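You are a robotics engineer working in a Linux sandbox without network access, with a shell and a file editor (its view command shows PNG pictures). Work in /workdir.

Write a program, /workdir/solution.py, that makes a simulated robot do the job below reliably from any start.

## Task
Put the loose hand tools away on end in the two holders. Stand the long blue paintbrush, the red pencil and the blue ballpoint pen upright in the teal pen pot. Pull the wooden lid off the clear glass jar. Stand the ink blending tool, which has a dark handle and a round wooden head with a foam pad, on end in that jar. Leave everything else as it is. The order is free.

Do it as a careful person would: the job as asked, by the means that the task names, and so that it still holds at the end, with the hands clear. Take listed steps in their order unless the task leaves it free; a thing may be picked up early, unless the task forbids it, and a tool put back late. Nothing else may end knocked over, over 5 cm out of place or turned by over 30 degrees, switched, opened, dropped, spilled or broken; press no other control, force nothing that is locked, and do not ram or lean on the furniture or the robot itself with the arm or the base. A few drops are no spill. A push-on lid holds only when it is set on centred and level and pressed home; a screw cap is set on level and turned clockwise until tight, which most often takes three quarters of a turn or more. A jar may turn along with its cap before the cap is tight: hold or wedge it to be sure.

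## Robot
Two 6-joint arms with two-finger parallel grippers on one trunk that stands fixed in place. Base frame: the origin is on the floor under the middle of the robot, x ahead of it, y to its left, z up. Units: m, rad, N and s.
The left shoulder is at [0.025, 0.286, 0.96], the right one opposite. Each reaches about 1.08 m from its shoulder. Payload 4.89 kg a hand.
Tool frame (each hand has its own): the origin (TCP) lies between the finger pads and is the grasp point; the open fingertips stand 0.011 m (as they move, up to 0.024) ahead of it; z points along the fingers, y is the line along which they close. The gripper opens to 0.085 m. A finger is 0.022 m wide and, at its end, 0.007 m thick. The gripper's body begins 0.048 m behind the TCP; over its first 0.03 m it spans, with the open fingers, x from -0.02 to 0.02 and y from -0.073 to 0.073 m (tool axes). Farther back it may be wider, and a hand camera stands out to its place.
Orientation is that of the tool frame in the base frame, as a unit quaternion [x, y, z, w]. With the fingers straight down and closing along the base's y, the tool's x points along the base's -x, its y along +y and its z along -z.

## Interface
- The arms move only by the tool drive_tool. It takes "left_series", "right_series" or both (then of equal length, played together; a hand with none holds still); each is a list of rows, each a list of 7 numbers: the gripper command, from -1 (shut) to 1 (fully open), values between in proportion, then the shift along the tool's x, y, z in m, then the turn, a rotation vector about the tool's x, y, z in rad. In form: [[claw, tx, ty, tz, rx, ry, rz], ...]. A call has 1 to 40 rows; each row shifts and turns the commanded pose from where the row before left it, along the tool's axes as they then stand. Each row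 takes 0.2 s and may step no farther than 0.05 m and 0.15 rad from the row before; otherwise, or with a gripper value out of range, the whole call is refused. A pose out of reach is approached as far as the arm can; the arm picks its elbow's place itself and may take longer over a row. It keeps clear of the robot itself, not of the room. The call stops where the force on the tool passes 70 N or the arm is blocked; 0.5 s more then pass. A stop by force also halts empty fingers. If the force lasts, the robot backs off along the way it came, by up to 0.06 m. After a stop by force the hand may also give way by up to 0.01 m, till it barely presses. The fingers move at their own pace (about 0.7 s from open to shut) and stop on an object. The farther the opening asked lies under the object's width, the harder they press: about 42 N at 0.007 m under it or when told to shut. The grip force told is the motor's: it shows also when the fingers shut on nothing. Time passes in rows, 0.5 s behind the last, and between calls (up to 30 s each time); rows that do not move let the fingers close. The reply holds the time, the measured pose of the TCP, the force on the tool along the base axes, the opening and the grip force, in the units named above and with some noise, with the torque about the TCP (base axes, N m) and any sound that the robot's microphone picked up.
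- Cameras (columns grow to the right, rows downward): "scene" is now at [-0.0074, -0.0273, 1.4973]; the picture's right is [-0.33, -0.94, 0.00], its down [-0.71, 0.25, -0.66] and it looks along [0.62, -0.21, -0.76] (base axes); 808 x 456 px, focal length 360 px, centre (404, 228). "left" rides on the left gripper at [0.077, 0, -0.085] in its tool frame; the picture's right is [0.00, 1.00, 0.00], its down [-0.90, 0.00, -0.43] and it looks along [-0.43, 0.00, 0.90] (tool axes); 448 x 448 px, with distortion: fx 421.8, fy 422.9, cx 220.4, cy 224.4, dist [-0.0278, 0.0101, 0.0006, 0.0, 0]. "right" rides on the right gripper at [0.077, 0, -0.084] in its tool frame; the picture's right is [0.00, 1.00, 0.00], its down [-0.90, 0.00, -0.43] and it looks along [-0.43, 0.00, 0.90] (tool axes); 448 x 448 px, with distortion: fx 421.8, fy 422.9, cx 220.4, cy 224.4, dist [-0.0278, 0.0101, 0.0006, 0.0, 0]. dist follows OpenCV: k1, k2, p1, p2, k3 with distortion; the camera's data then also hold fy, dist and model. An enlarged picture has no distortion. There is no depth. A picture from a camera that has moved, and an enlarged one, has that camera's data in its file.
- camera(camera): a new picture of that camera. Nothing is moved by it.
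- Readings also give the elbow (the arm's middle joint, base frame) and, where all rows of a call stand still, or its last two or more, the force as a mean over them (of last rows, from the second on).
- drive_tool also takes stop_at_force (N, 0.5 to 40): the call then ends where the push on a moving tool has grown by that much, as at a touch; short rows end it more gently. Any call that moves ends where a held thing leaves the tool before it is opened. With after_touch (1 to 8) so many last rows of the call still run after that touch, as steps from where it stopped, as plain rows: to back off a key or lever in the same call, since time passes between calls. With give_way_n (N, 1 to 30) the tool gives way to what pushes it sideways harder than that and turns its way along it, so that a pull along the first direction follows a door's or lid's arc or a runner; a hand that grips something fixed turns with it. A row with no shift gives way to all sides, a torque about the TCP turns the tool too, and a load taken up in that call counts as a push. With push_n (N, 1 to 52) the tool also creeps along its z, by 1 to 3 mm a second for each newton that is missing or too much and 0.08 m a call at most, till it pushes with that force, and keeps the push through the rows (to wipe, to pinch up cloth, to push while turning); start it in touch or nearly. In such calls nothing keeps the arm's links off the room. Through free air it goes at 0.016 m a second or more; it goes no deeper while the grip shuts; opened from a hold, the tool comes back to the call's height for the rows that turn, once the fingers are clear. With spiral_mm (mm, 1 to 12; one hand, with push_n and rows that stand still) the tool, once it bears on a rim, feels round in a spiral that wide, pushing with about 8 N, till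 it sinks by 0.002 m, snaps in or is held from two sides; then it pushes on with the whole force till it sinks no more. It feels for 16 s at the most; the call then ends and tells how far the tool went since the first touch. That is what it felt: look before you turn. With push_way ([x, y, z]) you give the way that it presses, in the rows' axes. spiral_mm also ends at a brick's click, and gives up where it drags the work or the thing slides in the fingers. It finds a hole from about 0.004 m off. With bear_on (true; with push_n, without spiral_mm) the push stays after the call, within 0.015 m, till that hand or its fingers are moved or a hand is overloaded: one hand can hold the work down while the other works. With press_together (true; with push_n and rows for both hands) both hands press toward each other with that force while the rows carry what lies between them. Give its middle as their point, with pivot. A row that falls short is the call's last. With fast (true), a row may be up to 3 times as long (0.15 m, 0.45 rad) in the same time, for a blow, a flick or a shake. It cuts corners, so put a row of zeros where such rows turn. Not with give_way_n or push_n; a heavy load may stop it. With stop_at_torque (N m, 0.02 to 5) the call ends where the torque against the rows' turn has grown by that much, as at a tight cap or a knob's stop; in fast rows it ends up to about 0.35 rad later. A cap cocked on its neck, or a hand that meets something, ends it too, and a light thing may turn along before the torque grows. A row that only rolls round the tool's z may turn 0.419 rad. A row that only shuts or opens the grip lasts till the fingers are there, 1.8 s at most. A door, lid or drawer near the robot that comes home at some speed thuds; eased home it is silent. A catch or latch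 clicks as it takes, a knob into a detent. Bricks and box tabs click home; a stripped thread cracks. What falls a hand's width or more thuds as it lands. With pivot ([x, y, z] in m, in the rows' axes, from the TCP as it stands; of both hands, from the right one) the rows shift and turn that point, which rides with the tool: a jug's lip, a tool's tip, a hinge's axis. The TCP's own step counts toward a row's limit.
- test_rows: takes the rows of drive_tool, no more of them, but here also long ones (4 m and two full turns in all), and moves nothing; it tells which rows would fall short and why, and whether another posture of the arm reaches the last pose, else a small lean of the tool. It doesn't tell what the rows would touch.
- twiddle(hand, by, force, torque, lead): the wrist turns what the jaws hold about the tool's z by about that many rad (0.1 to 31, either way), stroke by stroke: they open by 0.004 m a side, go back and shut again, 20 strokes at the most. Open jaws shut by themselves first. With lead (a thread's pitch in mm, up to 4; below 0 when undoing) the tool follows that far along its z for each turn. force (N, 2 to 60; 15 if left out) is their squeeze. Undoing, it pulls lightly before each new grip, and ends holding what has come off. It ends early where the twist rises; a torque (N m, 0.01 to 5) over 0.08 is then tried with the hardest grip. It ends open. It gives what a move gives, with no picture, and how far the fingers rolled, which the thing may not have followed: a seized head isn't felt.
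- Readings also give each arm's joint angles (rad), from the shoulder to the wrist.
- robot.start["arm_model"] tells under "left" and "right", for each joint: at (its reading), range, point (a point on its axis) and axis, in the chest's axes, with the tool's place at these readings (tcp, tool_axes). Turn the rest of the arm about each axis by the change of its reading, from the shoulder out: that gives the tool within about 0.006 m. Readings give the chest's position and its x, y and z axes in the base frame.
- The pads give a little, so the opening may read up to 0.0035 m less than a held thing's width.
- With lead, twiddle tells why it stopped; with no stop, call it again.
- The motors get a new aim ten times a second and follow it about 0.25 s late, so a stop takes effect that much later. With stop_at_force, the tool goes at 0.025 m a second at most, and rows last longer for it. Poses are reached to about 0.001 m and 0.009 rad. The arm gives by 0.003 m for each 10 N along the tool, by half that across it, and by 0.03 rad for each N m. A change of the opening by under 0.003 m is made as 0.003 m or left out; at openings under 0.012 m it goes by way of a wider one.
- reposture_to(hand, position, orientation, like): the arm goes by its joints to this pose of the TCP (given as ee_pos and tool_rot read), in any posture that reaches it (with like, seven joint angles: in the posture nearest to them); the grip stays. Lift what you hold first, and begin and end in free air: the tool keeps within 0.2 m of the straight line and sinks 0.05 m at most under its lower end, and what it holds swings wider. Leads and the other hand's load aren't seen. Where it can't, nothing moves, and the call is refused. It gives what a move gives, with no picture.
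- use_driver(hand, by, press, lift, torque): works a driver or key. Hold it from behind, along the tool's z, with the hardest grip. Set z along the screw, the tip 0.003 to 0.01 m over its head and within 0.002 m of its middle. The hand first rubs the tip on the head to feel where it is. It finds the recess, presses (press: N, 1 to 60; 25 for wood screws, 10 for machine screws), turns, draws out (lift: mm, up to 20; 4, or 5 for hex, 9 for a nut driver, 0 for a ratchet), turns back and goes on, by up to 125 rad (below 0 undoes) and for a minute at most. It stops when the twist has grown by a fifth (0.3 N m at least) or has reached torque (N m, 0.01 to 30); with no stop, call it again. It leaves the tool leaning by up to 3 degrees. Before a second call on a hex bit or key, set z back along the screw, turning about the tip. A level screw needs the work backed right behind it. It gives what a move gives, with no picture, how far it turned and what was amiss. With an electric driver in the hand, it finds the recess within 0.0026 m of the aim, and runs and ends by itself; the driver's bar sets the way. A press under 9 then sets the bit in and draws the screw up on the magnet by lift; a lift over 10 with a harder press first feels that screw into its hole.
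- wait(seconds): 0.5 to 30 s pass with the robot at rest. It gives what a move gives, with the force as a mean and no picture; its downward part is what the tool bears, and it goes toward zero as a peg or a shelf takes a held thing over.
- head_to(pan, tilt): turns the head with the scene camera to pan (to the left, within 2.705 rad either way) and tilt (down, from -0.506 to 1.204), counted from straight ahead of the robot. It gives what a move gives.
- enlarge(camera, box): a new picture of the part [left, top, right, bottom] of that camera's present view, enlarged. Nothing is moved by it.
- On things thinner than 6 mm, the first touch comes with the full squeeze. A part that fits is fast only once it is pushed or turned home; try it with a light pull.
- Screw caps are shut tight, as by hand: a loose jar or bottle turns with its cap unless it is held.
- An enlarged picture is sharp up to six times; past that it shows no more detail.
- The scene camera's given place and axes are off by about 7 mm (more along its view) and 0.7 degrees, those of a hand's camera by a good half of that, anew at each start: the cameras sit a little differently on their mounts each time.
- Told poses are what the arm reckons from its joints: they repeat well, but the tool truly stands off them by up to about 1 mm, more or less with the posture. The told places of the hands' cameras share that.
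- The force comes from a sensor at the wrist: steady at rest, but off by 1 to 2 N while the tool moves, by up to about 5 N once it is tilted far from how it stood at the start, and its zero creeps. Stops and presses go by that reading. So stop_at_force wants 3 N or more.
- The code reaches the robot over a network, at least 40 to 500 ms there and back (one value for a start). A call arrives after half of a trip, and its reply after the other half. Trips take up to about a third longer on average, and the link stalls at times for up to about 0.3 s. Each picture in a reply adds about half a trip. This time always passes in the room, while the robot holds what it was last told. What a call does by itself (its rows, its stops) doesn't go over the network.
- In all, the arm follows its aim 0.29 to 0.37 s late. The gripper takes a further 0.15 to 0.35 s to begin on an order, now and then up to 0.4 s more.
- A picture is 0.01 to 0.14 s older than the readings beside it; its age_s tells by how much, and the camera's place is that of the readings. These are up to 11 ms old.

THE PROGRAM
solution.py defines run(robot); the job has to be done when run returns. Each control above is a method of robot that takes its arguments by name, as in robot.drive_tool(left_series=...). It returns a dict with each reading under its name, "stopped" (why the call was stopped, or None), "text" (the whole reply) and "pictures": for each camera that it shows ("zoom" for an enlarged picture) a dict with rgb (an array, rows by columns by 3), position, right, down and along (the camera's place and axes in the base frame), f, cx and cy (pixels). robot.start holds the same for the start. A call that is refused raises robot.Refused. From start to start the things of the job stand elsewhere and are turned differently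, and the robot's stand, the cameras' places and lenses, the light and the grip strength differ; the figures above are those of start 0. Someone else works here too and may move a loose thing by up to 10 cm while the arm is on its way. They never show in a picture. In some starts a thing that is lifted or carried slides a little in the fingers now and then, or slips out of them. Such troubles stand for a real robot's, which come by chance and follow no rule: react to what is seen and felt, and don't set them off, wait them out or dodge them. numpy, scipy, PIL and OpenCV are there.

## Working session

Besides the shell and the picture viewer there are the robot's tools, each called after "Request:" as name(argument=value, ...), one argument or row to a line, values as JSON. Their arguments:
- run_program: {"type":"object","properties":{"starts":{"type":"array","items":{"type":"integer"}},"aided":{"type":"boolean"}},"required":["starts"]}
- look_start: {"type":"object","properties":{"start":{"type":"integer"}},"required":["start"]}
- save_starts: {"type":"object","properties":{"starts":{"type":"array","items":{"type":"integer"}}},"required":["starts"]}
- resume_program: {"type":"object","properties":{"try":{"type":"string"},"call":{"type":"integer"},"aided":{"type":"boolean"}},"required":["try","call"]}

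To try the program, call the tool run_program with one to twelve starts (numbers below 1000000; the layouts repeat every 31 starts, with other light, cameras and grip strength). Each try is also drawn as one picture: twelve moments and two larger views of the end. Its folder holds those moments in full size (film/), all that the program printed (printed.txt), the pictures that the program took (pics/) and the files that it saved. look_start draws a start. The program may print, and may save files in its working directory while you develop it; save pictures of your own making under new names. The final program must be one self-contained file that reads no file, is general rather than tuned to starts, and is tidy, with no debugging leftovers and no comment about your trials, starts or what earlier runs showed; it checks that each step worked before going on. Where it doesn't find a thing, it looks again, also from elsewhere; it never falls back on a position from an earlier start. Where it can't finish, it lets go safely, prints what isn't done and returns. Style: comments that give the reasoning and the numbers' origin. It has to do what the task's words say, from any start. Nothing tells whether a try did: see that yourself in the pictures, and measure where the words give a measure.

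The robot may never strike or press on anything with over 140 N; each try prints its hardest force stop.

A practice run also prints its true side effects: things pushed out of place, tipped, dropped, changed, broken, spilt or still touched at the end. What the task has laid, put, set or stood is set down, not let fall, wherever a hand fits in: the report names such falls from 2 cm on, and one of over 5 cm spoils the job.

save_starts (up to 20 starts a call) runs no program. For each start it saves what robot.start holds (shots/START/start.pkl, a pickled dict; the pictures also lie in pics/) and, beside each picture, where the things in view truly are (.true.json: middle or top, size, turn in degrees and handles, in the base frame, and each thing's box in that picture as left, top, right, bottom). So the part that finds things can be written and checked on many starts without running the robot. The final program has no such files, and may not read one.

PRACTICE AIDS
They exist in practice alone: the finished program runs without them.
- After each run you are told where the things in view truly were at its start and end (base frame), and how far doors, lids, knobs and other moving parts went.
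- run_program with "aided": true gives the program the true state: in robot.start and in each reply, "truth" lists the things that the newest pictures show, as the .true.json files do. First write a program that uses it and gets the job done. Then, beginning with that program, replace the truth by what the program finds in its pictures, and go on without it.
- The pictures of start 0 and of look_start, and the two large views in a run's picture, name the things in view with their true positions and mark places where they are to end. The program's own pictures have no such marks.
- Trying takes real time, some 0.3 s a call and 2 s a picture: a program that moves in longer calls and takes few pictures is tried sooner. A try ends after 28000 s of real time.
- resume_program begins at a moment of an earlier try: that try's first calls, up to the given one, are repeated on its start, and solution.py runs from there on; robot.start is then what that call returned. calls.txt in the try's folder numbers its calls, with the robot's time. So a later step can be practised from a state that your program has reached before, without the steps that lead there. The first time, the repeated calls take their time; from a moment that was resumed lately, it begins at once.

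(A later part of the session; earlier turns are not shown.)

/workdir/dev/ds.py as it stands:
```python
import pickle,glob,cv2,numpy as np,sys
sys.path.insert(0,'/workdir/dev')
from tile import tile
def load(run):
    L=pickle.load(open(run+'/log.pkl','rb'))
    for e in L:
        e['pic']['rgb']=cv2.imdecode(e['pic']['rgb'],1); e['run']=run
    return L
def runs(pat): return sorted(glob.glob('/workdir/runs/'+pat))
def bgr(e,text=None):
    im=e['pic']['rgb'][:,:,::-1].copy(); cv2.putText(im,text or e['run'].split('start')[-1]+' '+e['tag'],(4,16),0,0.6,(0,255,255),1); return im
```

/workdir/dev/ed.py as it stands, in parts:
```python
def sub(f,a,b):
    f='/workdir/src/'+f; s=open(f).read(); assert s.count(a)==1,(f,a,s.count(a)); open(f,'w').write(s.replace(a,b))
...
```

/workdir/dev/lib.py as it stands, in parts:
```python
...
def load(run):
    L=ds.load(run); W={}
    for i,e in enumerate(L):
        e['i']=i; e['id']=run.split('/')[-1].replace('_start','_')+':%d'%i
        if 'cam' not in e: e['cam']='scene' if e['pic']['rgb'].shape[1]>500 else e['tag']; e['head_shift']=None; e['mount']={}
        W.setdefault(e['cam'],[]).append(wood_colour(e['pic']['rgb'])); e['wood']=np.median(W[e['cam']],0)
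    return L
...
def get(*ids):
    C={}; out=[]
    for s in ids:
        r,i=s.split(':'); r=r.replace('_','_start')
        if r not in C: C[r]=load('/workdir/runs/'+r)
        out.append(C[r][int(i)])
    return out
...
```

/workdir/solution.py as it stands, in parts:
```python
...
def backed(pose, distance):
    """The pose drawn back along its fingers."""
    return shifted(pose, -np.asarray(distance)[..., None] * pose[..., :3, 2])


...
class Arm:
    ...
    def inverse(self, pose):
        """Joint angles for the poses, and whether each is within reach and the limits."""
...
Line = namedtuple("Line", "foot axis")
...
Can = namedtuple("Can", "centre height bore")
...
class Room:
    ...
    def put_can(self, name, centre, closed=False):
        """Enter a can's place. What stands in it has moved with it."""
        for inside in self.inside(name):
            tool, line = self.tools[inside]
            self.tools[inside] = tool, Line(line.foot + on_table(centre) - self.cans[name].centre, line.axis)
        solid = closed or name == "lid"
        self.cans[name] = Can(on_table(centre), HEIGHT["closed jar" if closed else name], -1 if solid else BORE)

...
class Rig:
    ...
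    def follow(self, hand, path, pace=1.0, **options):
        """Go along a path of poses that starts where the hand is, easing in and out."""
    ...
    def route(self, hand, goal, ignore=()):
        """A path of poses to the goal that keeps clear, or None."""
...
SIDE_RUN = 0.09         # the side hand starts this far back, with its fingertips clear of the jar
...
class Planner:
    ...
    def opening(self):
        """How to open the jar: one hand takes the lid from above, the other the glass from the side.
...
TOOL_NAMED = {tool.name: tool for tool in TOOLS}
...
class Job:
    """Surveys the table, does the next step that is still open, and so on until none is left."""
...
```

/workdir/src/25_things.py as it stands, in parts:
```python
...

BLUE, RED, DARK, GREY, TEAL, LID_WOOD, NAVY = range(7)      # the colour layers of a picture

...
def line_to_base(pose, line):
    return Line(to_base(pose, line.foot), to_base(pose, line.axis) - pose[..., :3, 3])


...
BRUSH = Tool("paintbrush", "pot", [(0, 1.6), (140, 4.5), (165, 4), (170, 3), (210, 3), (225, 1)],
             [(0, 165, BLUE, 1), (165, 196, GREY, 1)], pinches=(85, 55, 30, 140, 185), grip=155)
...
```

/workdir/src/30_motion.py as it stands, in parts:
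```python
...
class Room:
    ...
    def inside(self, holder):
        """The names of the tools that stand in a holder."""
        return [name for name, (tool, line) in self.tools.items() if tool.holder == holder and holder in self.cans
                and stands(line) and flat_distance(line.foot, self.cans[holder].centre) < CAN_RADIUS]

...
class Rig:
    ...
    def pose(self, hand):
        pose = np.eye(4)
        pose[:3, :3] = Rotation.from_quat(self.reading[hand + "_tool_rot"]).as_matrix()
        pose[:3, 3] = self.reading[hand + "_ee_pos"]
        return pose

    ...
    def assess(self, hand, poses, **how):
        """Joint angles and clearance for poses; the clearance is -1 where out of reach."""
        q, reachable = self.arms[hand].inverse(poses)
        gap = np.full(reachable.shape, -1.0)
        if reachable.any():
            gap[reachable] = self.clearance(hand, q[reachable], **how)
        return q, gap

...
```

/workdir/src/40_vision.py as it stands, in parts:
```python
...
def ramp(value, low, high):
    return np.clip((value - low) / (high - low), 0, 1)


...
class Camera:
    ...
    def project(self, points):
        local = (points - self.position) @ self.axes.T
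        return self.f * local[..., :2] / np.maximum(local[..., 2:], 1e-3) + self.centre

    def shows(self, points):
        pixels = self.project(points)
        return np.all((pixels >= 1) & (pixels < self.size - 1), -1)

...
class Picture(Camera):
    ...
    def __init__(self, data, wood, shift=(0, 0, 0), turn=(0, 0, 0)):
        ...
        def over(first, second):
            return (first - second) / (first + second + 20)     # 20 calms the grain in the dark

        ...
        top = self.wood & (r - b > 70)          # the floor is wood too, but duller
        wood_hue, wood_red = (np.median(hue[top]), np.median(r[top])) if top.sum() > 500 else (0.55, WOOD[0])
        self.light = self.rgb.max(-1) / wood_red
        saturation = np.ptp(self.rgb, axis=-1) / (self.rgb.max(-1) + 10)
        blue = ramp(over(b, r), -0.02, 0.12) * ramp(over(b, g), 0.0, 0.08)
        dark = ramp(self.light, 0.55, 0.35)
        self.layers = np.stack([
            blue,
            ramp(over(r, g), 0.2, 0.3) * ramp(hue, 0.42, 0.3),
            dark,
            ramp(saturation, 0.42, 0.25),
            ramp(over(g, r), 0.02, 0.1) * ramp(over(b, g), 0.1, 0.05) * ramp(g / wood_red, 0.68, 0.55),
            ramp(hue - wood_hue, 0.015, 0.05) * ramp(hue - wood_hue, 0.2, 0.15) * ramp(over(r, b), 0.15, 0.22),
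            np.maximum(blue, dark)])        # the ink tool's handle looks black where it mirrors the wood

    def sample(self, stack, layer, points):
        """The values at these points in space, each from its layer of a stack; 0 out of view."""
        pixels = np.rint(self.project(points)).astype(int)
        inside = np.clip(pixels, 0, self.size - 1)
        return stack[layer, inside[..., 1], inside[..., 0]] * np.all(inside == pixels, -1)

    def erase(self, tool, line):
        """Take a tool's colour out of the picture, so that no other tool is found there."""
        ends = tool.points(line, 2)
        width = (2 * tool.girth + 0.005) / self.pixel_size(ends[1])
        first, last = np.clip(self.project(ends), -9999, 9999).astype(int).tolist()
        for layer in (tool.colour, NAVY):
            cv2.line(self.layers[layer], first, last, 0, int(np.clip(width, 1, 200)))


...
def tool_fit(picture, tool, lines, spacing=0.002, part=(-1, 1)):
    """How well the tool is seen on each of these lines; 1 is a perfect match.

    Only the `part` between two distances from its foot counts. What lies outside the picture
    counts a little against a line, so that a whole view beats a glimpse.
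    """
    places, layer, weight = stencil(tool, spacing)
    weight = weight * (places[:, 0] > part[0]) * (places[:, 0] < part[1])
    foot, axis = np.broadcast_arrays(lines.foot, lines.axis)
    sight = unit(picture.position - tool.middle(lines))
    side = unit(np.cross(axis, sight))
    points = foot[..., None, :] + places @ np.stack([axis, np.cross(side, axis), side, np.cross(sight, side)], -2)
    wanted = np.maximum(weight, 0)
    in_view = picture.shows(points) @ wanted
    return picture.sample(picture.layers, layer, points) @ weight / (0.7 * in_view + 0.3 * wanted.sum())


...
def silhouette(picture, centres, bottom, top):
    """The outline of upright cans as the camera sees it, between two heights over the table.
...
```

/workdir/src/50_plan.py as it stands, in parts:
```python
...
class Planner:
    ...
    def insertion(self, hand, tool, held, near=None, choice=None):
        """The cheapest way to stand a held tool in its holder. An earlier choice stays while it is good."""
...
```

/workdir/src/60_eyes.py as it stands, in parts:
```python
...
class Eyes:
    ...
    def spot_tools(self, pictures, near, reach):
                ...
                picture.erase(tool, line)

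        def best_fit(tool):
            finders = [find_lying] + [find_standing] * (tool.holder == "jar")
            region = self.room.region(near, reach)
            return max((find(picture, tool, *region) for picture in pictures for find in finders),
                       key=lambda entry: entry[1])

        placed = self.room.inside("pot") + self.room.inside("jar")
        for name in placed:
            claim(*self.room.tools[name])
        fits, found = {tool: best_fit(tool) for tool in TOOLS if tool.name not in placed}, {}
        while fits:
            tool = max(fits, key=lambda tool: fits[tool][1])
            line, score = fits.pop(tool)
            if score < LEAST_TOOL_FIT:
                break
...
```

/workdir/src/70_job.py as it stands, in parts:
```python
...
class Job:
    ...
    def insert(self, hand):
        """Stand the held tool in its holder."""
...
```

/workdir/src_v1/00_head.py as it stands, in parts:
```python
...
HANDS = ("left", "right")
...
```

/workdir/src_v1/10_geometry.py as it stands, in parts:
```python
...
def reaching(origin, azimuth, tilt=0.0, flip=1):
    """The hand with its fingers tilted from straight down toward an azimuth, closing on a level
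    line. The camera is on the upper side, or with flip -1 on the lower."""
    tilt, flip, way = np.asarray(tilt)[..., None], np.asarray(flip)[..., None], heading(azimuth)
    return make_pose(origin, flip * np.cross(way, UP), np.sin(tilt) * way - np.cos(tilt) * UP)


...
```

View /workdir/view/a.png

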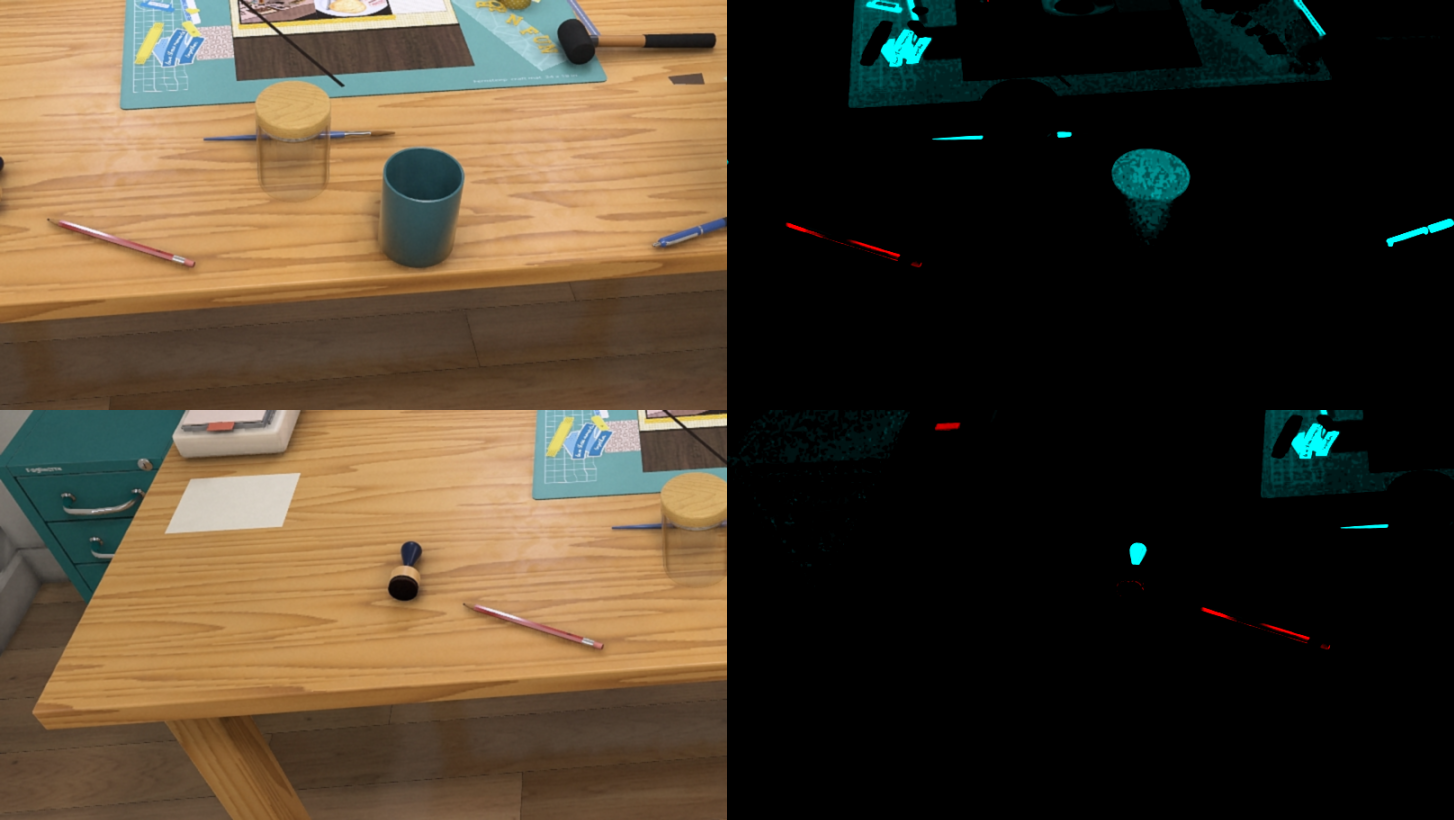

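```bash
cd /workdir/dev; export OMP_NUM_THREADS=1 OPENBLAS_NUM_THREADS=1; python - <<'E'
exec(open('/workdir/dev/ed.py').read())
sub('25_things.py','BLUE, RED, DARK, GREY, TEAL, LID_WOOD, NAVY = range(7)      # the colour layers of a picture','BLUE, RED, DARK, GREY, TEAL, LID_WOOD, NAVY, IN_VIEW = range(8)     # the layers of a picture')
sub('40_vision.py','''            ramp(over(r, g), 0.2, 0.3) * ramp(hue, 0.42, 0.3),
''','''            ramp(hue, 0.42, 0.3) * np.maximum(ramp(over(r, g), 0.2, 0.3), ramp((r - g) / wood_red, 0.13, 0.2)),
''')
sub('40_vision.py','''            np.maximum(blue, dark)])        # the ink tool's handle looks black where it mirrors the wood
''','''            np.maximum(blue, dark),         # the ink tool's handle looks black where it mirrors the wood
            np.ones_like(r)])
''')
sub('40_vision.py','''    def erase(self, tool, line):''','''    def hide(self, outline):
        """Count what lies within the outline of these points as out of view."""
        hull = cv2.convexHull(np.clip(self.project(outline), -9999, 9999).astype(np.int32))
        for layer in self.layers:
            cv2.fillConvexPoly(layer, hull, 0)

    def erase(self, tool, line):''')
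sub('40_vision.py','in_view = picture.shows(points) @ wanted','in_view = picture.sample(picture.layers, IN_VIEW, points) @ wanted')
sub('40_vision.py','''What lies outside the picture
    counts a little''','''What is out of view
    counts a little''')
sub('60_eyes.py','''        placed = self.room.inside("pot")''','''        for picture, can in itertools.product(pictures, self.room.cans.values()):
            picture.hide(silhouette(picture, can.centre, 0, can.height)[0])
        placed = self.room.inside("pot")''')
E
python e_sur.py '015_*' & python e_sur.py '009_start1[01][25]'; wait; grep -h -B1 "  held" /workdir/runs/015_*/trace.txt | grep -v "^--" | awk '/pic/{t=$NF;next} /can/{t="watch";next} {print t, $4,$5,$6,$7,$8,$9,$10,$11,$12,$13,$14,$15,$16,$17,$18,$19,$20,$21,$22,$23,$24,$25,$26}' | sed 's/  */ /g' | sort
```

```text
009_start102 -0.170 shift [-18. -13.] jar [2. 0.] | ink b 0.89 [4. 8.] | pen 0.77 [-1. -4.] | penci 0.89 [-2.  4.] | paint 0.79 [1. 4.]
009_start105 -0.188 shift [-3. -2.] jar [-1. -3.] | ink b 0.87 [4. 5.] | pen 0.90 [-4. -5.] | penci 0.91 [-2.  5.] | paint 0.68 [-0.  1.]
009_start112 -0.188 shift [11. -0.] jar [4. 7.] | ink b 0.91 [ 7. -2.] | pen 0.93 [ 1. 13.] | penci 0.94 [6. 5.] | paint 0.67 [ 8. -2.]
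s/015_start0 -0.186 shift [33. -7.] jar [2. 7.] | ink b 0.91 [10. -7.] | pen 0.78 [ 9. 11.] | penci 0.93 [10.  2.] | paint 0.94 [ 6. -5.]
015_start114 -0.178 shift [20.  2.] jar [4. 1.] | ink b 0.89 [ 8. -6.] | pen 0.94 [4. 5.] | penci 0.94 [ 5. -5.] | paint 0.86 [ 3. -2.]
s/015_start3 -0.170 shift [5. 5.] jar [ 9. -7.] | ink b 0.91 [-3.  3.] | pen 0.94 [ 9. -3.] | penci 0.91 [-5.  2.] | paint 0.89 [0. 1.]
s/015_start5 -0.168 shift [ 5. -5.] jar [-2. -2.] | ink b 0.92 [ 7. -3.] | pen 0.91 [3. 4.] | penci 0.89 [ 3. -1.] | paint 0.62 [ 1. -0.]
take ink blending tool 0.72 foot moved [-14.2 0. 0.9] swing 4.2 err[ 8. -12.7 9. ] prior err[ 2.1 -2.5 0.9] 
take ink blending tool 0.8 foot moved [-2.8 -0. -5. ] swing 2.4 err[ 1.5 -2. 5.1] prior err[ 1.9 -2.7 0.9] 
take ink blending tool 0.85 foot moved [-0. 0. 0.3] swing 2.5 err[ 1.1 -2.9 2.2] prior err[ 0.4 -1.6 3.6] 
take paintbrush 0.73 foot moved [-2.5 0. 4. ] swing 2.6 err[ 0.5 -1.5 0.2] prior err[-0.9 1. 0.1] 
take paintbrush 0.74 foot moved [-19.3 0. 34.9] swing 29.7 err[-0.8 14.9 26.9] prior err[-0.9 0.7 -1.1] 
take paintbrush 0.86 foot moved [-0.3 0. 1.1] swing 0.2 err[-0.8 -0.5 -1. ] prior err[-0.8 -0.2 -0.3] 
take paintbrush 0.96 foot moved [-11.4 0. -31.3] swing 20.7 err[-1.6 -4.1 -6.9] prior err[ 1.2 0.8 -0.5] 
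take paintbrush 0.96 foot moved [-18.5 0. 17.4] swing 14.7 err[ 0. 14.6 9.7] prior err[ 0. -0.3 -1.4] 
take paintbrush 1.0 foot moved [0. 0. 0.9] swing 0.7 err[-0.5 -0.6 -0.2] prior err[-0.5 -0.7 -0.6] 
take pen 0.67 foot moved [47.9 -0. -8.4] swing 4.8 err[-37.1 23.1 20.6] prior err[ 0.1 1.6 -0.3] 
take pen 0.68 foot moved [ 8.7 -0. -11.5] swing 8.1 err[ 2.1 -10.7 -1.8] prior err[ 2.1 -1.3 0.4] 
take pen 0.68 foot moved [-0.4 -0. -2.6] swing 0.0 err[ 1.4 -1.8 1.5] prior err[ 1.4 -0.5 -0.7] 
take pen 0.69 foot moved [ -8.9 0. -11.9] swing 7.9 err[ 2.1 -11. -2.1] prior err[ 2.1 -1.3 -0.3] 
take pen 0.69 foot moved [ 0. 0. -3.6] swing 1.5 err[ 0.6 -1.5 1.2] prior err[ 1.3 -0.4 0. ] 
take pen 0.79 foot moved [ 1. -0. -0.5] swing 1.1 err[ 2.3 0.3 -1.2] prior err[ 2.3 -1. -1.3] 
take pen 0.98 foot moved [-1. 0. -2.7] swing 0.7 err[1. 1.6 0.6] prior err[-0.4 0.8 -0.7] 
take pencil -0.0 foot moved [-15.3 -0. 41.9] swing 40.1 err[ 0.6 19.1 5.9] prior err[ 0.6 9.3 -4.6] 
take pencil 0.17 foot moved [ 32.4 0. -10.4] swing 1.3 err[ -0.2 31.2 -11.1] prior err[-0.2 -1. 0.1] 
take pencil 0.86 foot moved [-41. -0. 7.7] swing 5.7 err[18.9 33.4 2. ] prior err[-1.9 -2.5 1.1] 
take pencil 0.94 foot moved [-5.3 0. 52.2] swing 30.5 err[ 1.4 3.1 -8.4] prior err[-2. -2.6 0.2] 
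take pencil 0.96 foot moved [-1.3 -0. -2.1] swing 0.2 err[-0.4 -0.5 1.1] prior err[-1.4 -2.2 0.1] 
take pencil 1.0 foot moved [ 0.6 0. -0.1] swing 0.6 err[-0.1 1.7 0.6] prior err[-0.1 0.8 1.1] 
take pencil 1.0 foot moved [-0.2 0. -5. ] swing 4.4 err[-1.1 0.2 -0.4] prior err[-1.2 0.2 1.2] 
take pencil 1.0 foot moved [-1.1 -0. -1.3] swing 1.2 err[-0.1 -3.2 1.3] prior err[-0.1 -2. 1.3] 
watch ink blending tool 0.94 foot moved [ 2. 0. 13.5] swing 7.5 err[0.3 0.4 2.7] prior err[ 0.3 -2.7 16.6] 
watch ink blending tool 0.98 foot moved [0.1 0. 3. ] swing 0.3 err[1.5 0.6 2.1] prior err[1.4 0.7 5.1] 
watch ink blending tool 1.0 foot moved [ 1.7 0. -0.8] swing 1.1 err[ 4.7 -2.8 2. ] prior err[ 5.2 -1.9 1.5] 
watch ink blending tool 1.0 foot moved [-2.2 0. 0.4] swing 2.5 err[-0.6 0.3 2.5] prior err[-0.6 -0.2 2.7] 
watch paintbrush 0.82 foot moved [-1.3 0. -1.7] swing 0.1 err[0.5 0.9 1.2] prior err[ 0.3 1.2 -1. ] 
watch paintbrush 0.93 foot moved [ -9.3 0. -13.2] swing 0.6 err[ 0.8 0.2 16.6] prior err[ 1.1 -0.1 0.4] 
watch paintbrush 0.93 foot moved [ 8.7 0. -5.2] swing 0.8 err[-0.5 -1. 10.6] prior err[-0.4 -0.6 0.7] 
watch paintbrush 0.93 foot moved [-23.4 0. 14.1] swing 16.5 err[0.7 0.2 1.2] prior err[ 6.6 0.2 -2.4] 
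watch paintbrush 0.94 foot moved [-5.1 0. -1.2] swing 1.5 err[0.1 0. 4.3] prior err[-0.5 -0.6 0.7] 
watch paintbrush 0.98 foot moved [-0.6 0. 0. ] swing 0.2 err[ 0.8 0.2 17.3] prior err[ 0.8 0.2 17. ] 
watch paintbrush 0.99 foot moved [ 1.2 0. -0.3] swing 0.5 err[ 1.1 -0.3 17.1] prior err[ 1.2 -0.3 17.5] 
watch pen 0.78 foot moved [ 0. 0. -1.7] swing 0.4 err[ 0.4 -0.3 1.6] prior err[ 1. -0.9 0.5] 
watch pen 0.83 foot moved [ 0.1 0. -0.4] swing 0.2 err[ 1.3 -0.7 0.2] prior err[ 1.5 -0.7 0.1] 
watch pen 0.84 foot moved [ 0.1 0. -0.6] swing 0.4 err[-0. 1.4 -1. ] prior err[-0. 1.4 -1.3] 
watch pen 0.87 foot moved [-0.3 0. 1.2] swing 0.1 err[ 2.2 -0.6 -0.2] prior err[ 1.4 -0.1 0.4] 
watch pencil 0.45 foot moved [-0. 0. 0.1] swing 0.9 err[-1. 0.4 0.8] prior err[0.3 0.1 0.9] 
watch pencil 0.75 foot moved [-0. 0. 1.8] swing 0.1 err[ 0.1 -0. 1.1] prior err[-0.7 -0.2 2.6] 
watch pencil 0.82 foot moved [ 0.1 0. -1. ] swing 0.4 err[-1.3 0.8 1.5] prior err[-0.3 0.2 0.8] 
watch pencil 0.82 foot moved [-7. 0. 3.2] swing 4.9 err[0.5 0. 1.1] prior err[0.3 0.2 0.5] 
```

```bash
cd /workdir; grep -n -B9 -A6 "0.31 m short" runs/015_start3/trace.txt | cut -c1-200; ls runs/015_start3; grep -n "TROUBLE\|Could" runs/015_start5/trace.txt | tail -12| cut -c1-150; tail -22 runs/015_start5/printed.txt | cut -c1-150
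```

```text
35- 42    95 pic 21 right inspect
36- 42    95   can closed jar [1.0] [ 0.6982 -0.4358] err[-1.8  0.2] reach 0.2
37- 43    98   opening ('right', 'tilt 0.00', [array([ 0.6982, -0.4358]), array([ 0.732, -0.22 ]), array([ 0.732, -0.22 ])]) 0.6s
38- 45   102 pic 22 right take_jar
39- 45   102   can closed jar [0.89] [ 0.699 -0.436] err[-1. -0.] reach 0.03
40- 47   110   feel right False short [ 0.6 -0.7  0.4] last 23 F [-0.3  1.   0.9]
41- 48   112   grip right 0.000 -> 0.0797
42- 51   123   stop stopped in row 21 (right hand): the force on the tool change []
43- 51   123   feel right True short [ 0.6  0.7 16.1] last 32 F [-0.2  0.7 -1.6]
44: 52   132 TROUBLE in open_jar the left arm fell 0.31 m short
45- 52   132 LET_GO left
46- 53   134 LET_GO right
47- 54   135   stop stopped in row 3 (right hand): the force on the tool changed []
48- 54   135   feel right True short [ -0.1  -0.1 110.8] last 0 F [-0.1  1.2 -2.1]
49- 55   137   grip right 0.085 -> 0.0850
50- 59   151 pic 23 scene survey
calls.txt
film
film.png
log.pkl
pics
printed.txt
solution.py
trace.txt
181:179   415 TROUBLE in put_away the fingers met something at the pen
212:209   495 TROUBLE in take the fingers met something at the pen
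213:209   495 TROUBLE in put_away the fingers met something at the pen
283:283   688 TROUBLE in take the pencil is not where the right hand was to take it
284:283   688 TROUBLE in put_away the pencil is not where the right hand was to take it
357:360   881 TROUBLE in put_away the pot was not found
391:392   952 TROUBLE in put_away the pot was not found
426:426  1021 TROUBLE in put_away the pot was not found
443:438  1053 TROUBLE in open_jar the jar is not where it was
473:466  1113 TROUBLE in open_jar the jar is not where it was
512:502  1190 TROUBLE in open_jar the jar is not where it was
558:552  1317 TROUBLE in put_away no clear way for the right arm
Could not pull the lid off the jar: the jar is not where it was
Could not pull the lid off the jar: the jar was not found
Could not pull the lid off the jar: the jar is not in the right hand
Could not stand the pen in the pot: the fingers met something at the pen
Could not stand the pen in the pot: the fingers met something at the pen
Could not stand the pencil in the pot: the pencil is not where the right hand was to take it
Could not stand the paintbrush in the pot: the pot was not found
Could not stand the paintbrush in the pot: the pot was not found
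Could not stand the paintbrush in the pot: the pot was not found
Could not pull the lid off the jar: the jar is not where it was
Could not pull the lid off the jar: the jar is not where it was
Could not pull the lid off the jar: the jar is not where it was
Could not stand the paintbrush in the pot: no clear way for the right arm
Could not survey the table: no clear way for the right arm
Could not survey the table: no clear way for the right arm
Could not survey the table: no clear way for the right arm
Could not survey the table: no clear way for the right arm
Could not survey the table: no clear way for the right arm
Could not survey the table: no clear way for the right arm
Could not survey the table: no clear way for the right arm
Not done: pull the lid off the jar; stand the ink blending tool in the jar; take a last look at the holders
calls 575 pics 202 real 1949 cpu 235
```

```bash
cd /workdir; sed -n 51,55p runs/015_start3/calls.txt | cut -c1-420; sed -n 545,575p runs/015_start5/trace.txt | cut -c1-170; sed -n 548,556p runs/015_start5/calls.txt | cut -c1-250
```

```text
51 122.8 s drive_tool
52 132.4 s drive_tool
53 133.9 s drive_tool
54 135.2 s drive_tool
55 136.7 s drive_tool
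534  1265 TAKE paintbrush  
536  1269 pic 200 right take
536  1269   held paintbrush 0.86 foot moved [-0.3  0.   1.1] swing 0.2 err[-0.8 -0.5 -1. ] prior err[-0.8 -0.2 -0.3]
539  1277   feel right False short [ 0.3 -0.4  0.1] last 5 F [ 0.5  0.3 -1.2]
540  1279   grip right 0.000 -> 0.0086
541  1280   grip left 0.028 -> 0.0288
543  1286 INSERT right
546  1295 pic 201 left watch
546  1295   can pot [0.56] [ 0.678  -0.1924] err[1.  2.6] reach 0.12
546  1295   held paintbrush 0.93 foot moved [ 8.7  0.  -5.2] swing 0.8 err[-0.5 -1.  10.6] prior err[-0.4 -0.6  0.7]
549  1308   stop stopped in row 11 (right hand): the force on the tool change []
549  1308   feel right True short [ 0.1 -0.6 28.5] last 36 F [ 0.9 -2.7  2.1]
551  1314   grip right 0.030 -> 0.0299
552  1317 TROUBLE in put_away no clear way for the right arm
552  1317 LET_GO left
553  1321 LET_GO right
555  1327 LET_GO left
556  1332 LET_GO right
558  1335 LET_GO left
559  1341 LET_GO right
561  1344 LET_GO left
562  1349 LET_GO right
564  1352 LET_GO left
565  1358 LET_GO right
567  1361 LET_GO left
568  1366 LET_GO right
570  1369 LET_GO left
571  1375 LET_GO right
573  1378 LET_GO left
574  1384 LET_GO right
548 1304.9 s drive_tool
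549 1307.6 s drive_tool
550 1312.4 s drive_tool
551 1314.1 s drive_tool
552 1317.1 s drive_tool
553 1321.3 s drive_tool
554 1322.9 s drive_tool
555 1326.8 s drive_tool
556 1332.3 s drive_tool
```

```bash
cd /workdir/dev; export OMP_NUM_THREADS=1 OPENBLAS_NUM_THREADS=1; cat > x10.py <<'E'

import pickle
np.set_printoptions(precision=3, suppress=True, linewidth=200)
def run(robot):
    L=pickle.load(open('/workdir/runs/015_start3/log.pkl','rb')); e=L[21]
    if 'arm_model' not in robot.start:
        s=pickle.load(open('/workdir/shots/3/start.pkl','rb')); robot.start.update({k:s[k] for k in ('arm_model','chest position')})
    job=Job(robot); room,rig=job.room,job.rig
    room.edge,room.back=EDGE
    room.cans={n:Can(*c) for n,c in e['cans'].items()}; room.tools={n:(TOOL_NAMED[n],Line(*l[1])) for n,l in e['tools'].items()}
    room.put_can('jar',np.array([0.6982,-0.4358]),True)
    plan=job.planner.opening(); print(plan.way)
    room.put_can('jar',plan.way[-1],True)
    goal=backed(plan.side,SIDE_RUN); print(goal); path=rig.route('left',goal)
    q=rig.arms['left'].inverse(path)[0]; print(q[::len(q)//8],q[-1])
    d=robot.drive_tool
    class R:
        def drive_tool(s,**k):
            print(robot.test_rows(**k)['text'][:900]); r=d(**k); print(r['text'][:900]); return r
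    rig.robot=R(); rig.follow('left',path)
E
grep -m2 strip ../runs/015_start3/trace.txt; E=$(grep strip ../runs/015_start3/trace.txt | sed -n 2p | awk '{print $4","$5}'); cat ../src/*.py x10.py > ../solution.py; echo "EDGE=($E)" >> ../solution.py; tail -1 ../solution.py
```

```text
  7     6   strip 0.624 0.909
 40    83   strip 0.632 0.917
EDGE=(0.632,0.917)
```

Request:
resume_program(
  try="015_start3",
  call=51,
)

```text
start 3: the program ran to its end; ended at 132 s after 4 calls; force stops 0; side effects: button jar was pushed out of place; button jar/cap is still touched; picture: runs/016_start3/film.png
truly, at the start (base frame, m): art brush middle [0.87, 0.013, 0.765], turned 89.0 degrees; teal pen pot middle [0.704, -0.039, 0.809], turned -159.0 degrees; pencil middle [0.679, 0.199, 0.764], turned 124.0 degrees; pen middle [0.852, -0.376, 0.765], turned 38.0 degrees; glass storage jar middle [0.7, -0.436, 0.807], turned 179.0 degrees; ink blending tool middle [0.794, 0.31, 0.775], turned -90.0 degrees; lid middle [0.7, -0.436, 0.857], turned 179.0 degrees
truly, at the end (base frame, m): art brush middle [0.87, 0.013, 0.765], turned 89.0 degrees; teal pen pot middle [0.704, -0.039, 0.809], turned -159.0 degrees; pencil middle [0.679, 0.199, 0.764], turned 124.0 degrees; pen middle [0.852, -0.376, 0.765], turned 38.0 degrees; glass storage jar middle [0.733, -0.22, 0.807], turned 179.0 degrees; ink blending tool middle [0.794, 0.31, 0.775], turned -90.0 degrees; lid middle [0.733, -0.219, 0.857], turned 179.0 degrees; bottom page margin middle [0.99, -0.122, 0.762], turned to 0.0 degrees (shut -150.0, open 150.0); lower page margin middle [1.036, -0.121, 0.762], turned to -0.0 degrees (shut -150.0, open 150.0); black rubber mallet middle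 [0.985, -0.491, 0.775], turned -90.0 degrees; dark brown paper strip middle [1.074, -0.025, 0.763], its own corners [[1.205, 0.054, 0.762], [0.941, -0.099, 0.762], [0.944, -0.104, 0.762], [1.207, 0.049, 0.762]], 100% lying open; beige camera print card middle [1.051, 0.056, 0.762], turned -90.0 degrees; scrapbook page middle [1.142, -0.12, 0.762], turned -90.0 degrees; teal craft mat middle [1.152, -0.131, 0.761], turned -90.0 degrees
truly, parts that move: bottom page margin turns from -150 (shut) to 150 (open) degrees: 0 at the start, 0 to 0 on the way, 0 at the end; lower page margin turns from -150 (shut) to 150 (open) degrees: -0 at the start, -0 to -0 on the way, -0 at the end
46   3.189  1.561 -1.464]
 [ 1.071  1.129  1.288  3.098  1.905 -1.769]
 [ 1.004  1.173  1.117  3.008  2.25  -2.073]
 [ 0.937  1.217  0.946  2.918  2.595 -2.378]] [ 0.932  1.27   0.915  2.942  2.619 -2.4  ]
left hand would fall short: row 29, 40 (row 29: the arm would meet the robot's body; short by 0.019 m and 0.035 rad; no clear posture reaches the last pose from here; it does with the tool turned by [-0.017, -0.209, -0.157] rad about the base axes)
clock: 131.5
left_ee_pos: [0.2847, -0.375, 0.7084]
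left_tool_rot: [0.907, 0.288, 0.016, 0.307]
left_wrist_force: [0.5, 1.6, -0.2]
left_ft_torque: [-0.2, 0.05, -0.11]
left_grip_width: 0.0853
left_grasp_force: 0.0
left_joint angles: [1.115, 1.054, 0.0, 1.489, 3.164, 1.513, -1.395]
left_elbow: [0.216, 0.0849, 1.1699]
left hand out of reach, approached as far as the arm can: row 29 (row 29: the arm would meet the robot's body; short by 0.019 m and 0.035 rad)
right_ee_pos: [0.7333, -0.2203, 0.8709]
right_tool_rot: [0.939, 0.343, 0.002, 0.005]
right_wrist_force: [0.3, 0.8, -2.4]
right_ft_torque: [-0.1, 0.04, 0.0]
right_grip_width: 0.0797
right_grasp_force: 29.8
right_joint angles: [0.099, 0.621, 0.0, 1.466, 2.093, 1.58, 2.541]
right_elbow: [0.305, -0.3879, 1.306]
left joints allow a turn about the tool's z of: [1.571, -4.363]
chest position: [-0.0001, 0.0002, 0.9599]
chest axes: [[1.0, 0.0, 0.
left hand would fall short: row 1, 2 (row 1: the arm would meet the robot's body; short by 0.012 m and 0.035 rad; no clear posture reaches the last pose from here; it does with the tool turned by [0.227, 0.14, -0.035] rad about the base axes)
clock: 132.4
left_ee_pos: [0.2851, -0.375, 0.7073]
left_tool_rot: [0.907, 0.288, 0.015, 0.307]
left_wrist_force: [0.6, 1.5, 0.0]
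left_ft_torque: [-0.17, 0.05, -0.1]
left_grip_width: 0.0853
left_grasp_force: 0.1
left_joint angles: [1.115, 1.056, 0.0, 1.487, 3.166, 1.511, -1.395]
left_elbow: [0.217, 0.0849, 1.169]
left hand out of reach, approached as far as the arm can: row 1 (row 1: the arm would meet the robot's body; short by 0.012 m and 0.035 rad)
right_ee_pos: [0.7335, -0.2201, 0.8709]
right_tool_rot: [0.939, 0.343, 0.002, 0.005]
right_wrist_force: [-0.2, 0.6, -2.2]
right_ft_torque: [-0.08, -0.01, 0.0]
right_grip_width: 0.0797
right_grasp_force: 29.5
right_joint angles: [0.099, 0.621, 0.0, 1.464, 2.093, 1.58, 2.541]
right_elbow: [0.305, -0.3879, 1.306]
left joints allow a turn about the tool's z of: [1.571, -4.363]
chest position: [0.0, 0.0002, 0.9599]
chest axes: [[1.0, 0.0, -0.0001
```

```bash
cd /workdir/dev; export OMP_NUM_THREADS=1 OPENBLAS_NUM_THREADS=1; head -c 700 ../runs/016_start3/printed.txt; cat > v5.py <<'E'
from lib import *
import pickle,types
e=get('015_5:201')[0]
s=pickle.load(open('/workdir/shots/5/start.pkl','rb'))
job=Job(types.SimpleNamespace(start=s)); room,rig=job.room,job.rig
room.edge,room.back=.638,.915
room.cans={n:Can(*c) for n,c in e['cans'].items()}; room.tools={n:(TOOL_NAMED[n],Line(*l[1])) for n,l in e['tools'].items()}
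def setpose(h,p):
    q=rig.arms[h].inverse(p)[0]; rig.reading[h+'_joint angles']=list(np.insert(q,2,0)); rig.reading[h+'_ee_pos']=p[:3,3]; rig.reading[h+'_tool_rot']=Rotation.from_matrix(p[:3,:3]).as_quat()
for h in HANDS: setpose(h,e['poses'][h])
held=Line(*e['held']['right'][2]); plan=job.planner.insertion('right',BRUSH,held,rig.pose('right'))
print(e['poses']['right'],plan.above,plan.away,rig.arms['right'].inverse(plan.away),rig.arms['right'].limits.T,sep='\n')
room.tools['paintbrush']=BRUSH,line_to_base(plan.leaned,held)
park=lambda side:reaching(np.array([0.53, side * 0.49, 1.1]), np.pi + side * 0.4)
setpose('right',plan.away); setpose('left',park(1)); rig.reading['right_grip_width']=.03
print(rig.arms['right'].inverse(park(-1)), rig.assess('right',np.array([plan.away,park(-1)]))[1], rig.route('right',park(-1)) is not None)
print(room.cans,room.tools)
E
python v5.py
```

```text
[array([ 0.698, -0.436,  0.76 ]), array([ 0.732, -0.22 ,  0.76 ]), array([ 0.732, -0.22 ,  0.76 ])]
[[ 0.35   0.259  0.9    0.646]
 [ 0.094 -0.966  0.241 -0.243]
 [ 0.932  0.    -0.362  0.841]
 [ 0.     0.     0.     1.   ]]
[[-0.433 -0.08   1.758  1.68   1.57  -0.032]
 [-0.186  0.097  1.654  1.852  1.561 -0.249]
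 [ 0.16   0.352  1.61   2.202  1.548 -0.553]
 [ 0.506  0.606  1.566  2.552  1.535 -0.856]
 [ 0.852  0.861  1.522  2.902  1.523 -1.16 ]
 [ 1.138  1.085  1.46   3.189  1.561 -1.464]
 [ 1.071  1.129  1.288  3.098  1.905 -1.769]
 [ 1.004  1.173  1.117  3.008  2.25  -2.073]
 [ 0.937  1.217  0.946  2.918  2.595 -2.378]] [ 0.932  1.27   0.915  2.942  2.619 -2.4  ]
left hand would fall shor[[-0.174 -0.965 -0.195  0.68 ]
 [-0.639  0.261 -0.723 -0.198]
 [ 0.749 -0.001 -0.662  1.113]
 [ 0.     0.     0.     1.   ]]
[[-0.171 -0.966 -0.194  0.68 ]
 [-0.637  0.259 -0.726 -0.198]
 [ 0.751  0.    -0.66   1.113]
 [ 0.     0.     0.     1.   ]]
[[-0.31  -0.945 -0.099  0.66 ]
 [-0.396  0.223 -0.891 -0.085]
 [ 0.864 -0.237 -0.443  0.947]
 [ 0.     0.     0.     1.   ]]
(array([ 0.561,  1.053,  0.615,  0.768,  2.348, -0.241]), np.True_)
[[-2.847 -1.538  0.3   -1.032  0.3   -2.93 ]
 [ 2.847  1.835  2.742  4.645  2.842  2.93 ]]
(array([-0.434, -0.08 ,  1.757,  1.677,  1.571, -0.034]), np.True_) [0.038 0.319] True
{'pot': Can(centre=array([ 0.681, -0.198,  0.76 ]), height=0.098, bore=0.0365), 'jar': Can(centre=array([ 0.786, -0.073,  0.76 ]), height=0.11, bore=-1)} {'ink blending tool': (<lib.Tool object at 0x7fa6f6fa0050>, Line(foot=array([0.767, 0.262, 0.776]), axis=array([ 0.997, -0.027, -0.07 ]))), 'pen': (<lib.Tool object at 0x7fa6f75dae90>, Line(foot=array([ 0.66 , -0.226,  0.764]), axis=array([0.431, 0.317, 0.845]))), 'pencil': (<lib.Tool object at 0x7fa6f75db390>, Line(foot=array([ 0.692, -0.194,  0.764]), axis=array([-0.375, -0.05 ,  0.926]))), 'paintbrush': (<lib.Tool object at 0x7fa6f7583a80>, Line(foot=array([ 0.678, -0.204,  0.764]), axis=array([-0.168,  0.291,  0.942])))}
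```

View /workdir/runs/015_start5/film.png

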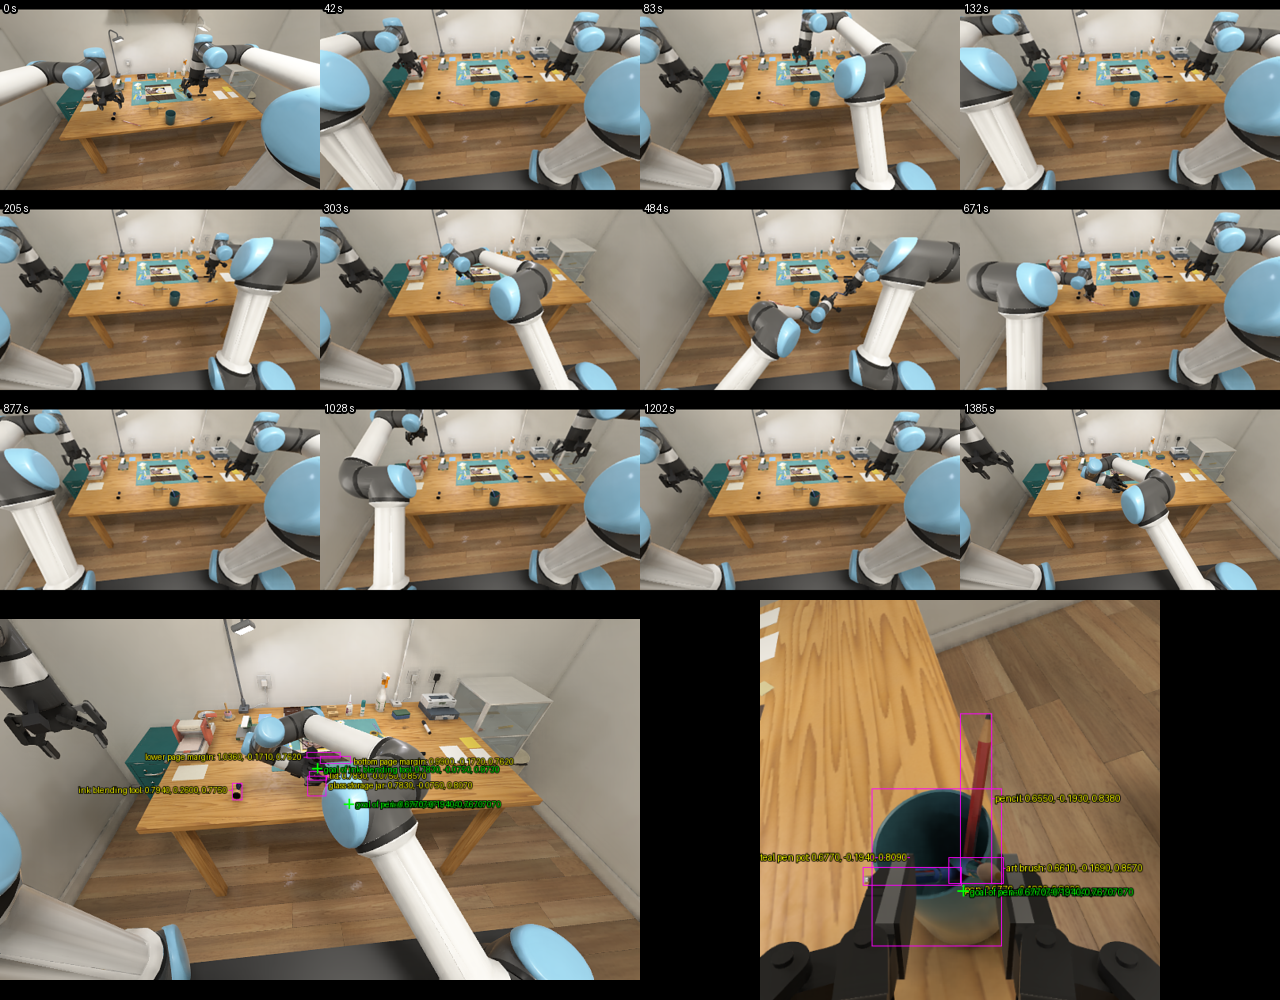

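```bash
cd /workdir/dev; cat cover.py; grep -rh -A3 "test_rows" /workdir/dev/x[1-9].py | head -20; grep -rh "would fall short\|reach" /workdir/runs/00[3-8]*/printed.txt | head -5 | cut -c1-200
```

```text
exec(open('/workdir/dev/lib.py').read())
import json,pickle
def world(s):
    class R: start=pickle.load(open(f'/workdir/shots/{s}/start.pkl','rb'))
    T={}
    for c in ('scene','left','right'):
        for t in json.load(open(f'/workdir/shots/{s}/pics/000_{c}.true.json'))['things']: T[t['name']]=t
    room=Room(); rig=Rig(R,room); rig.reading=dict(R.start)
    room.edge=T['ink blending tool']['centre'][0]-0.16; room.back=room.edge+0.275
    room.cans['pot']=Can(on_table(T['teal pen pot']['centre']),0.098,BORE); room.cans['jar']=Can(on_table(T['glass storage jar']['centre']),0.11,-1)
    for n,tool in TN.items():
        if n in T: room.tools[tool.name]=(tool,true_line(T[n]))
    for h,sd in (('left',1),('right',-1)): put(rig,h,reaching(np.array([0.53,sd*0.49,1.1]),np.pi+sd*0.4))
    return room,rig,Planner(rig)
def put(rig,h,P):
    q=rig.arms[h].inverse(P)[0]; rig.reading[h+'_joint angles']=np.insert(q,2,0); rig.reading[h+'_ee_pos']=P[:3,3]; rig.reading[h+'_tool_rot']=Rotation.from_matrix(P[:3,:3]).as_quat()
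def main(s):
    room,rig,pl=world(s); out='%2d'%s; t0=time.time()
    o=pl.opening(); home=room.cans['jar'].centre
    if o is None: out+=' NO OPENING'
    else:
        spot=o.way[-1]; room.cans['jar']=Can(spot,0.094,BORE); P0=rig.pose(OTHER[o.top_hand]); put(rig,OTHER[o.top_hand],o.side)
        rest=pl.lid_rest(o.top_hand,shifted(o.grip,spot-home),spot,o.way+o.way[-1:]); put(rig,OTHER[o.top_hand],P0)
        out+=' top %s carry %.2f tilt %2.0f'%(o.top_hand[0],flat_distance(spot,home),np.degrees(angle_between(o.grip[:3,2],-UP)))
        if rest is None: out+=' NO REST'
        else: room.cans['lid']=Can(on_table(rest[:3,3]),0.026,-1); out+=' lid %.2f'%flat_distance(rest[:3,3],spot)
        if len(o.way)>1 and pl.jar_move(spot,home) is None: out+=' NO RETURN'
    room.cans['jar']=Can(home,0.094,BORE); out+=' %.0fs'%(time.time()-t0)
    for tool in TOOLS:
        if tool.name not in room.tools: continue
        t0=time.time(); line=room.tools[tool.name][1]; h=pl.handover(tool,line); out+='\n    %s'%tool.name[:4]
        if h is None: out+=' FAIL'; continue
        h=type('H',(),dict(giver=h.pinch.hand,pinch=h.pinch,tilt=h.pinch.tilt,flip=h.pinch.flip,offer=h.offer,hold=h.taking.hold,roll=h.taking.roll)); taker=OTHER[h.giver]; pick=pick_pose(tool,line,h.pinch); out+=' @%.0f'%(1000*h.pinch.along); held=line_to_local(pick,line); off=line_to_base(h.offer,held)
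        ins=pl.insertion(taker,tool,h.hold); take=holding(off,h.hold,h.roll)
        gap=rig.assess(taker,ins.down[None],opening=release_opening(tool),ignore=[tool.name],load=EMPTY,other=False)[1][0]
        st=lambda hand,P: rig.arms[hand].strain(rig.arms[hand].inverse(P)[0])
        out+=' %s t%+.1f%s way %.2f turn %3.0f z %.2f rise %2.0f | slant %+.2f roll %3.0f armgap %.0f strain %.1f %.1f %.1f| ins %.1f g%.0f %.0fs'%(h.giver[0],h.tilt,'-' if h.flip<0 else '+',flat_distance(tool.middle(off),tool.middle(line)),
            np.degrees(Rotation.from_matrix(pick[:3,:3].T@h.offer[:3,:3]).magnitude()),tool.middle(off)[2]-TABLE,np.degrees(np.arcsin(off.axis[2])),np.arcsin(-h.hold.axis[0]),np.degrees(h.roll),
            1000*pl.between_arms(h.giver,[h.offer],[take],0.03),st(h.giver,pick),st(h.giver,h.offer),st(taker,take),ins.cost,gap*1000,time.time()-t0)
        room.tools[tool.name]=(tool,line_to_base(ins.leaned,h.hold))
    return out
if __name__=='__main__':
    import multiprocessing as mp
    with mp.Pool(2) as p:
        for o in p.imap(main,[int(a) for a in sys.argv[1:]] or range(31)): print(o,flush=True)
```

```bash
cd /workdir/dev; export OMP_NUM_THREADS=1 OPENBLAS_NUM_THREADS=1; cat > lean.py <<'E'
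import sys,pickle,glob,numpy as np
for run in sorted(glob.glob('/workdir/runs/'+sys.argv[1])):
    L=pickle.load(open(run+'/log.pkl','rb')); last={}
    print(run[-12:])
    for i,e in enumerate(L):
        if e['tag']!='check_holder': continue
        pot=np.array(e['truth']['teal pen pot']['centre']); s=''
        for n,m,Ln in (('pen','pen',.142),('pencil','pencil',.172),('art brush','paintbrush',.225)):
            t=e['truth'].get(n)
            if t and t['centre'][2]>.79 and m in e['tools']:
                foot,axis=e['tools'][m][1]; d=(np.array(t['centre'])-pot)[:2]*1000
                k=(t['tilt'],d.round().tolist())
                if last.get(n)!=k: s+=' | %s tilt %s yaw %s mid %s z %.3f (plan foot %s az %.0f)'%(n[-6:],t['tilt'],t['yaw'],d.round(),t['centre'][2],((foot-pot)[:2]*1000).round(),np.degrees(np.arctan2(axis[1],axis[0])))
                last[n]=k
        if s: print('  ',i,s)
E
python lean.py '015_*'
```

```text
s/015_start0
   41  | pen tilt 73 yaw -149.0 mid [13. 17.] z 0.831 (plan foot [-6.  4.] az 30)
   50  | pen tilt 72 yaw -143.0 mid [12. 19.] z 0.831 (plan foot [-2.  1.] az 33) | pencil tilt 81 yaw 44.0 mid [15.  8.] z 0.836 (plan foot [ 2. -7.] az 30)
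   62  | pencil tilt 80 yaw 58.0 mid [22.  6.] z 0.839 (plan foot [-11. -28.] az 45) |  brush tilt 55 yaw -32.0 mid [ 24. -17.] z 0.857 (plan foot [-2. -9.] az -30)
015_start114
   47  | pen tilt 106 yaw 122.0 mid [  5. -21.] z 0.831 (plan foot [-7. -1.] az -60)
   77  |  brush tilt 59 yaw -21.0 mid [30. -7.] z 0.857 (plan foot [1. 5.] az -30)
   86  | pen tilt 105 yaw 125.0 mid [  4. -23.] z 0.832 (plan foot [-5. -3.] az -60) | pencil tilt 79 yaw -120.0 mid [-18. -21.] z 0.846 (plan foot [-3.  4.] az -120) |  brush tilt 63 yaw -32.0 mid [ 29. -10.] z 0.857 (plan foot [4. 8.] az -29)
s/015_start3
   50  | pen tilt 107 yaw 169.0 mid [4. 1.] z 0.823 (plan foot [-5.  5.] az 0)
   59  | pen tilt 107 yaw 169.0 mid [5. 2.] z 0.823 (plan foot [-11.  20.] az -52) | pencil tilt 100 yaw -18.0 mid [ 13. -12.] z 0.836 (plan foot [-5. -5.] az -30)
   88  | pen tilt 101 yaw 176.0 mid [6. 9.] z 0.824 (plan foot [-7. 28.] az -60) | pencil tilt 105 yaw -12.0 mid [ 14. -14.] z 0.837 (plan foot [-13.  14.] az -34) |  brush tilt 97 yaw 139.0 mid [-22.  19.] z 0.857 (plan foot [ 3. -8.] az 150)
s/015_start5
   91  | pen tilt 57 yaw -146.0 mid [ 6. -2.] z 0.823 (plan foot [ 5. -4.] az 30)
   111  | pencil tilt 69 yaw -153.0 mid [-18.   0.] z 0.836 (plan foot [ 3. 13.] az -150)
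```

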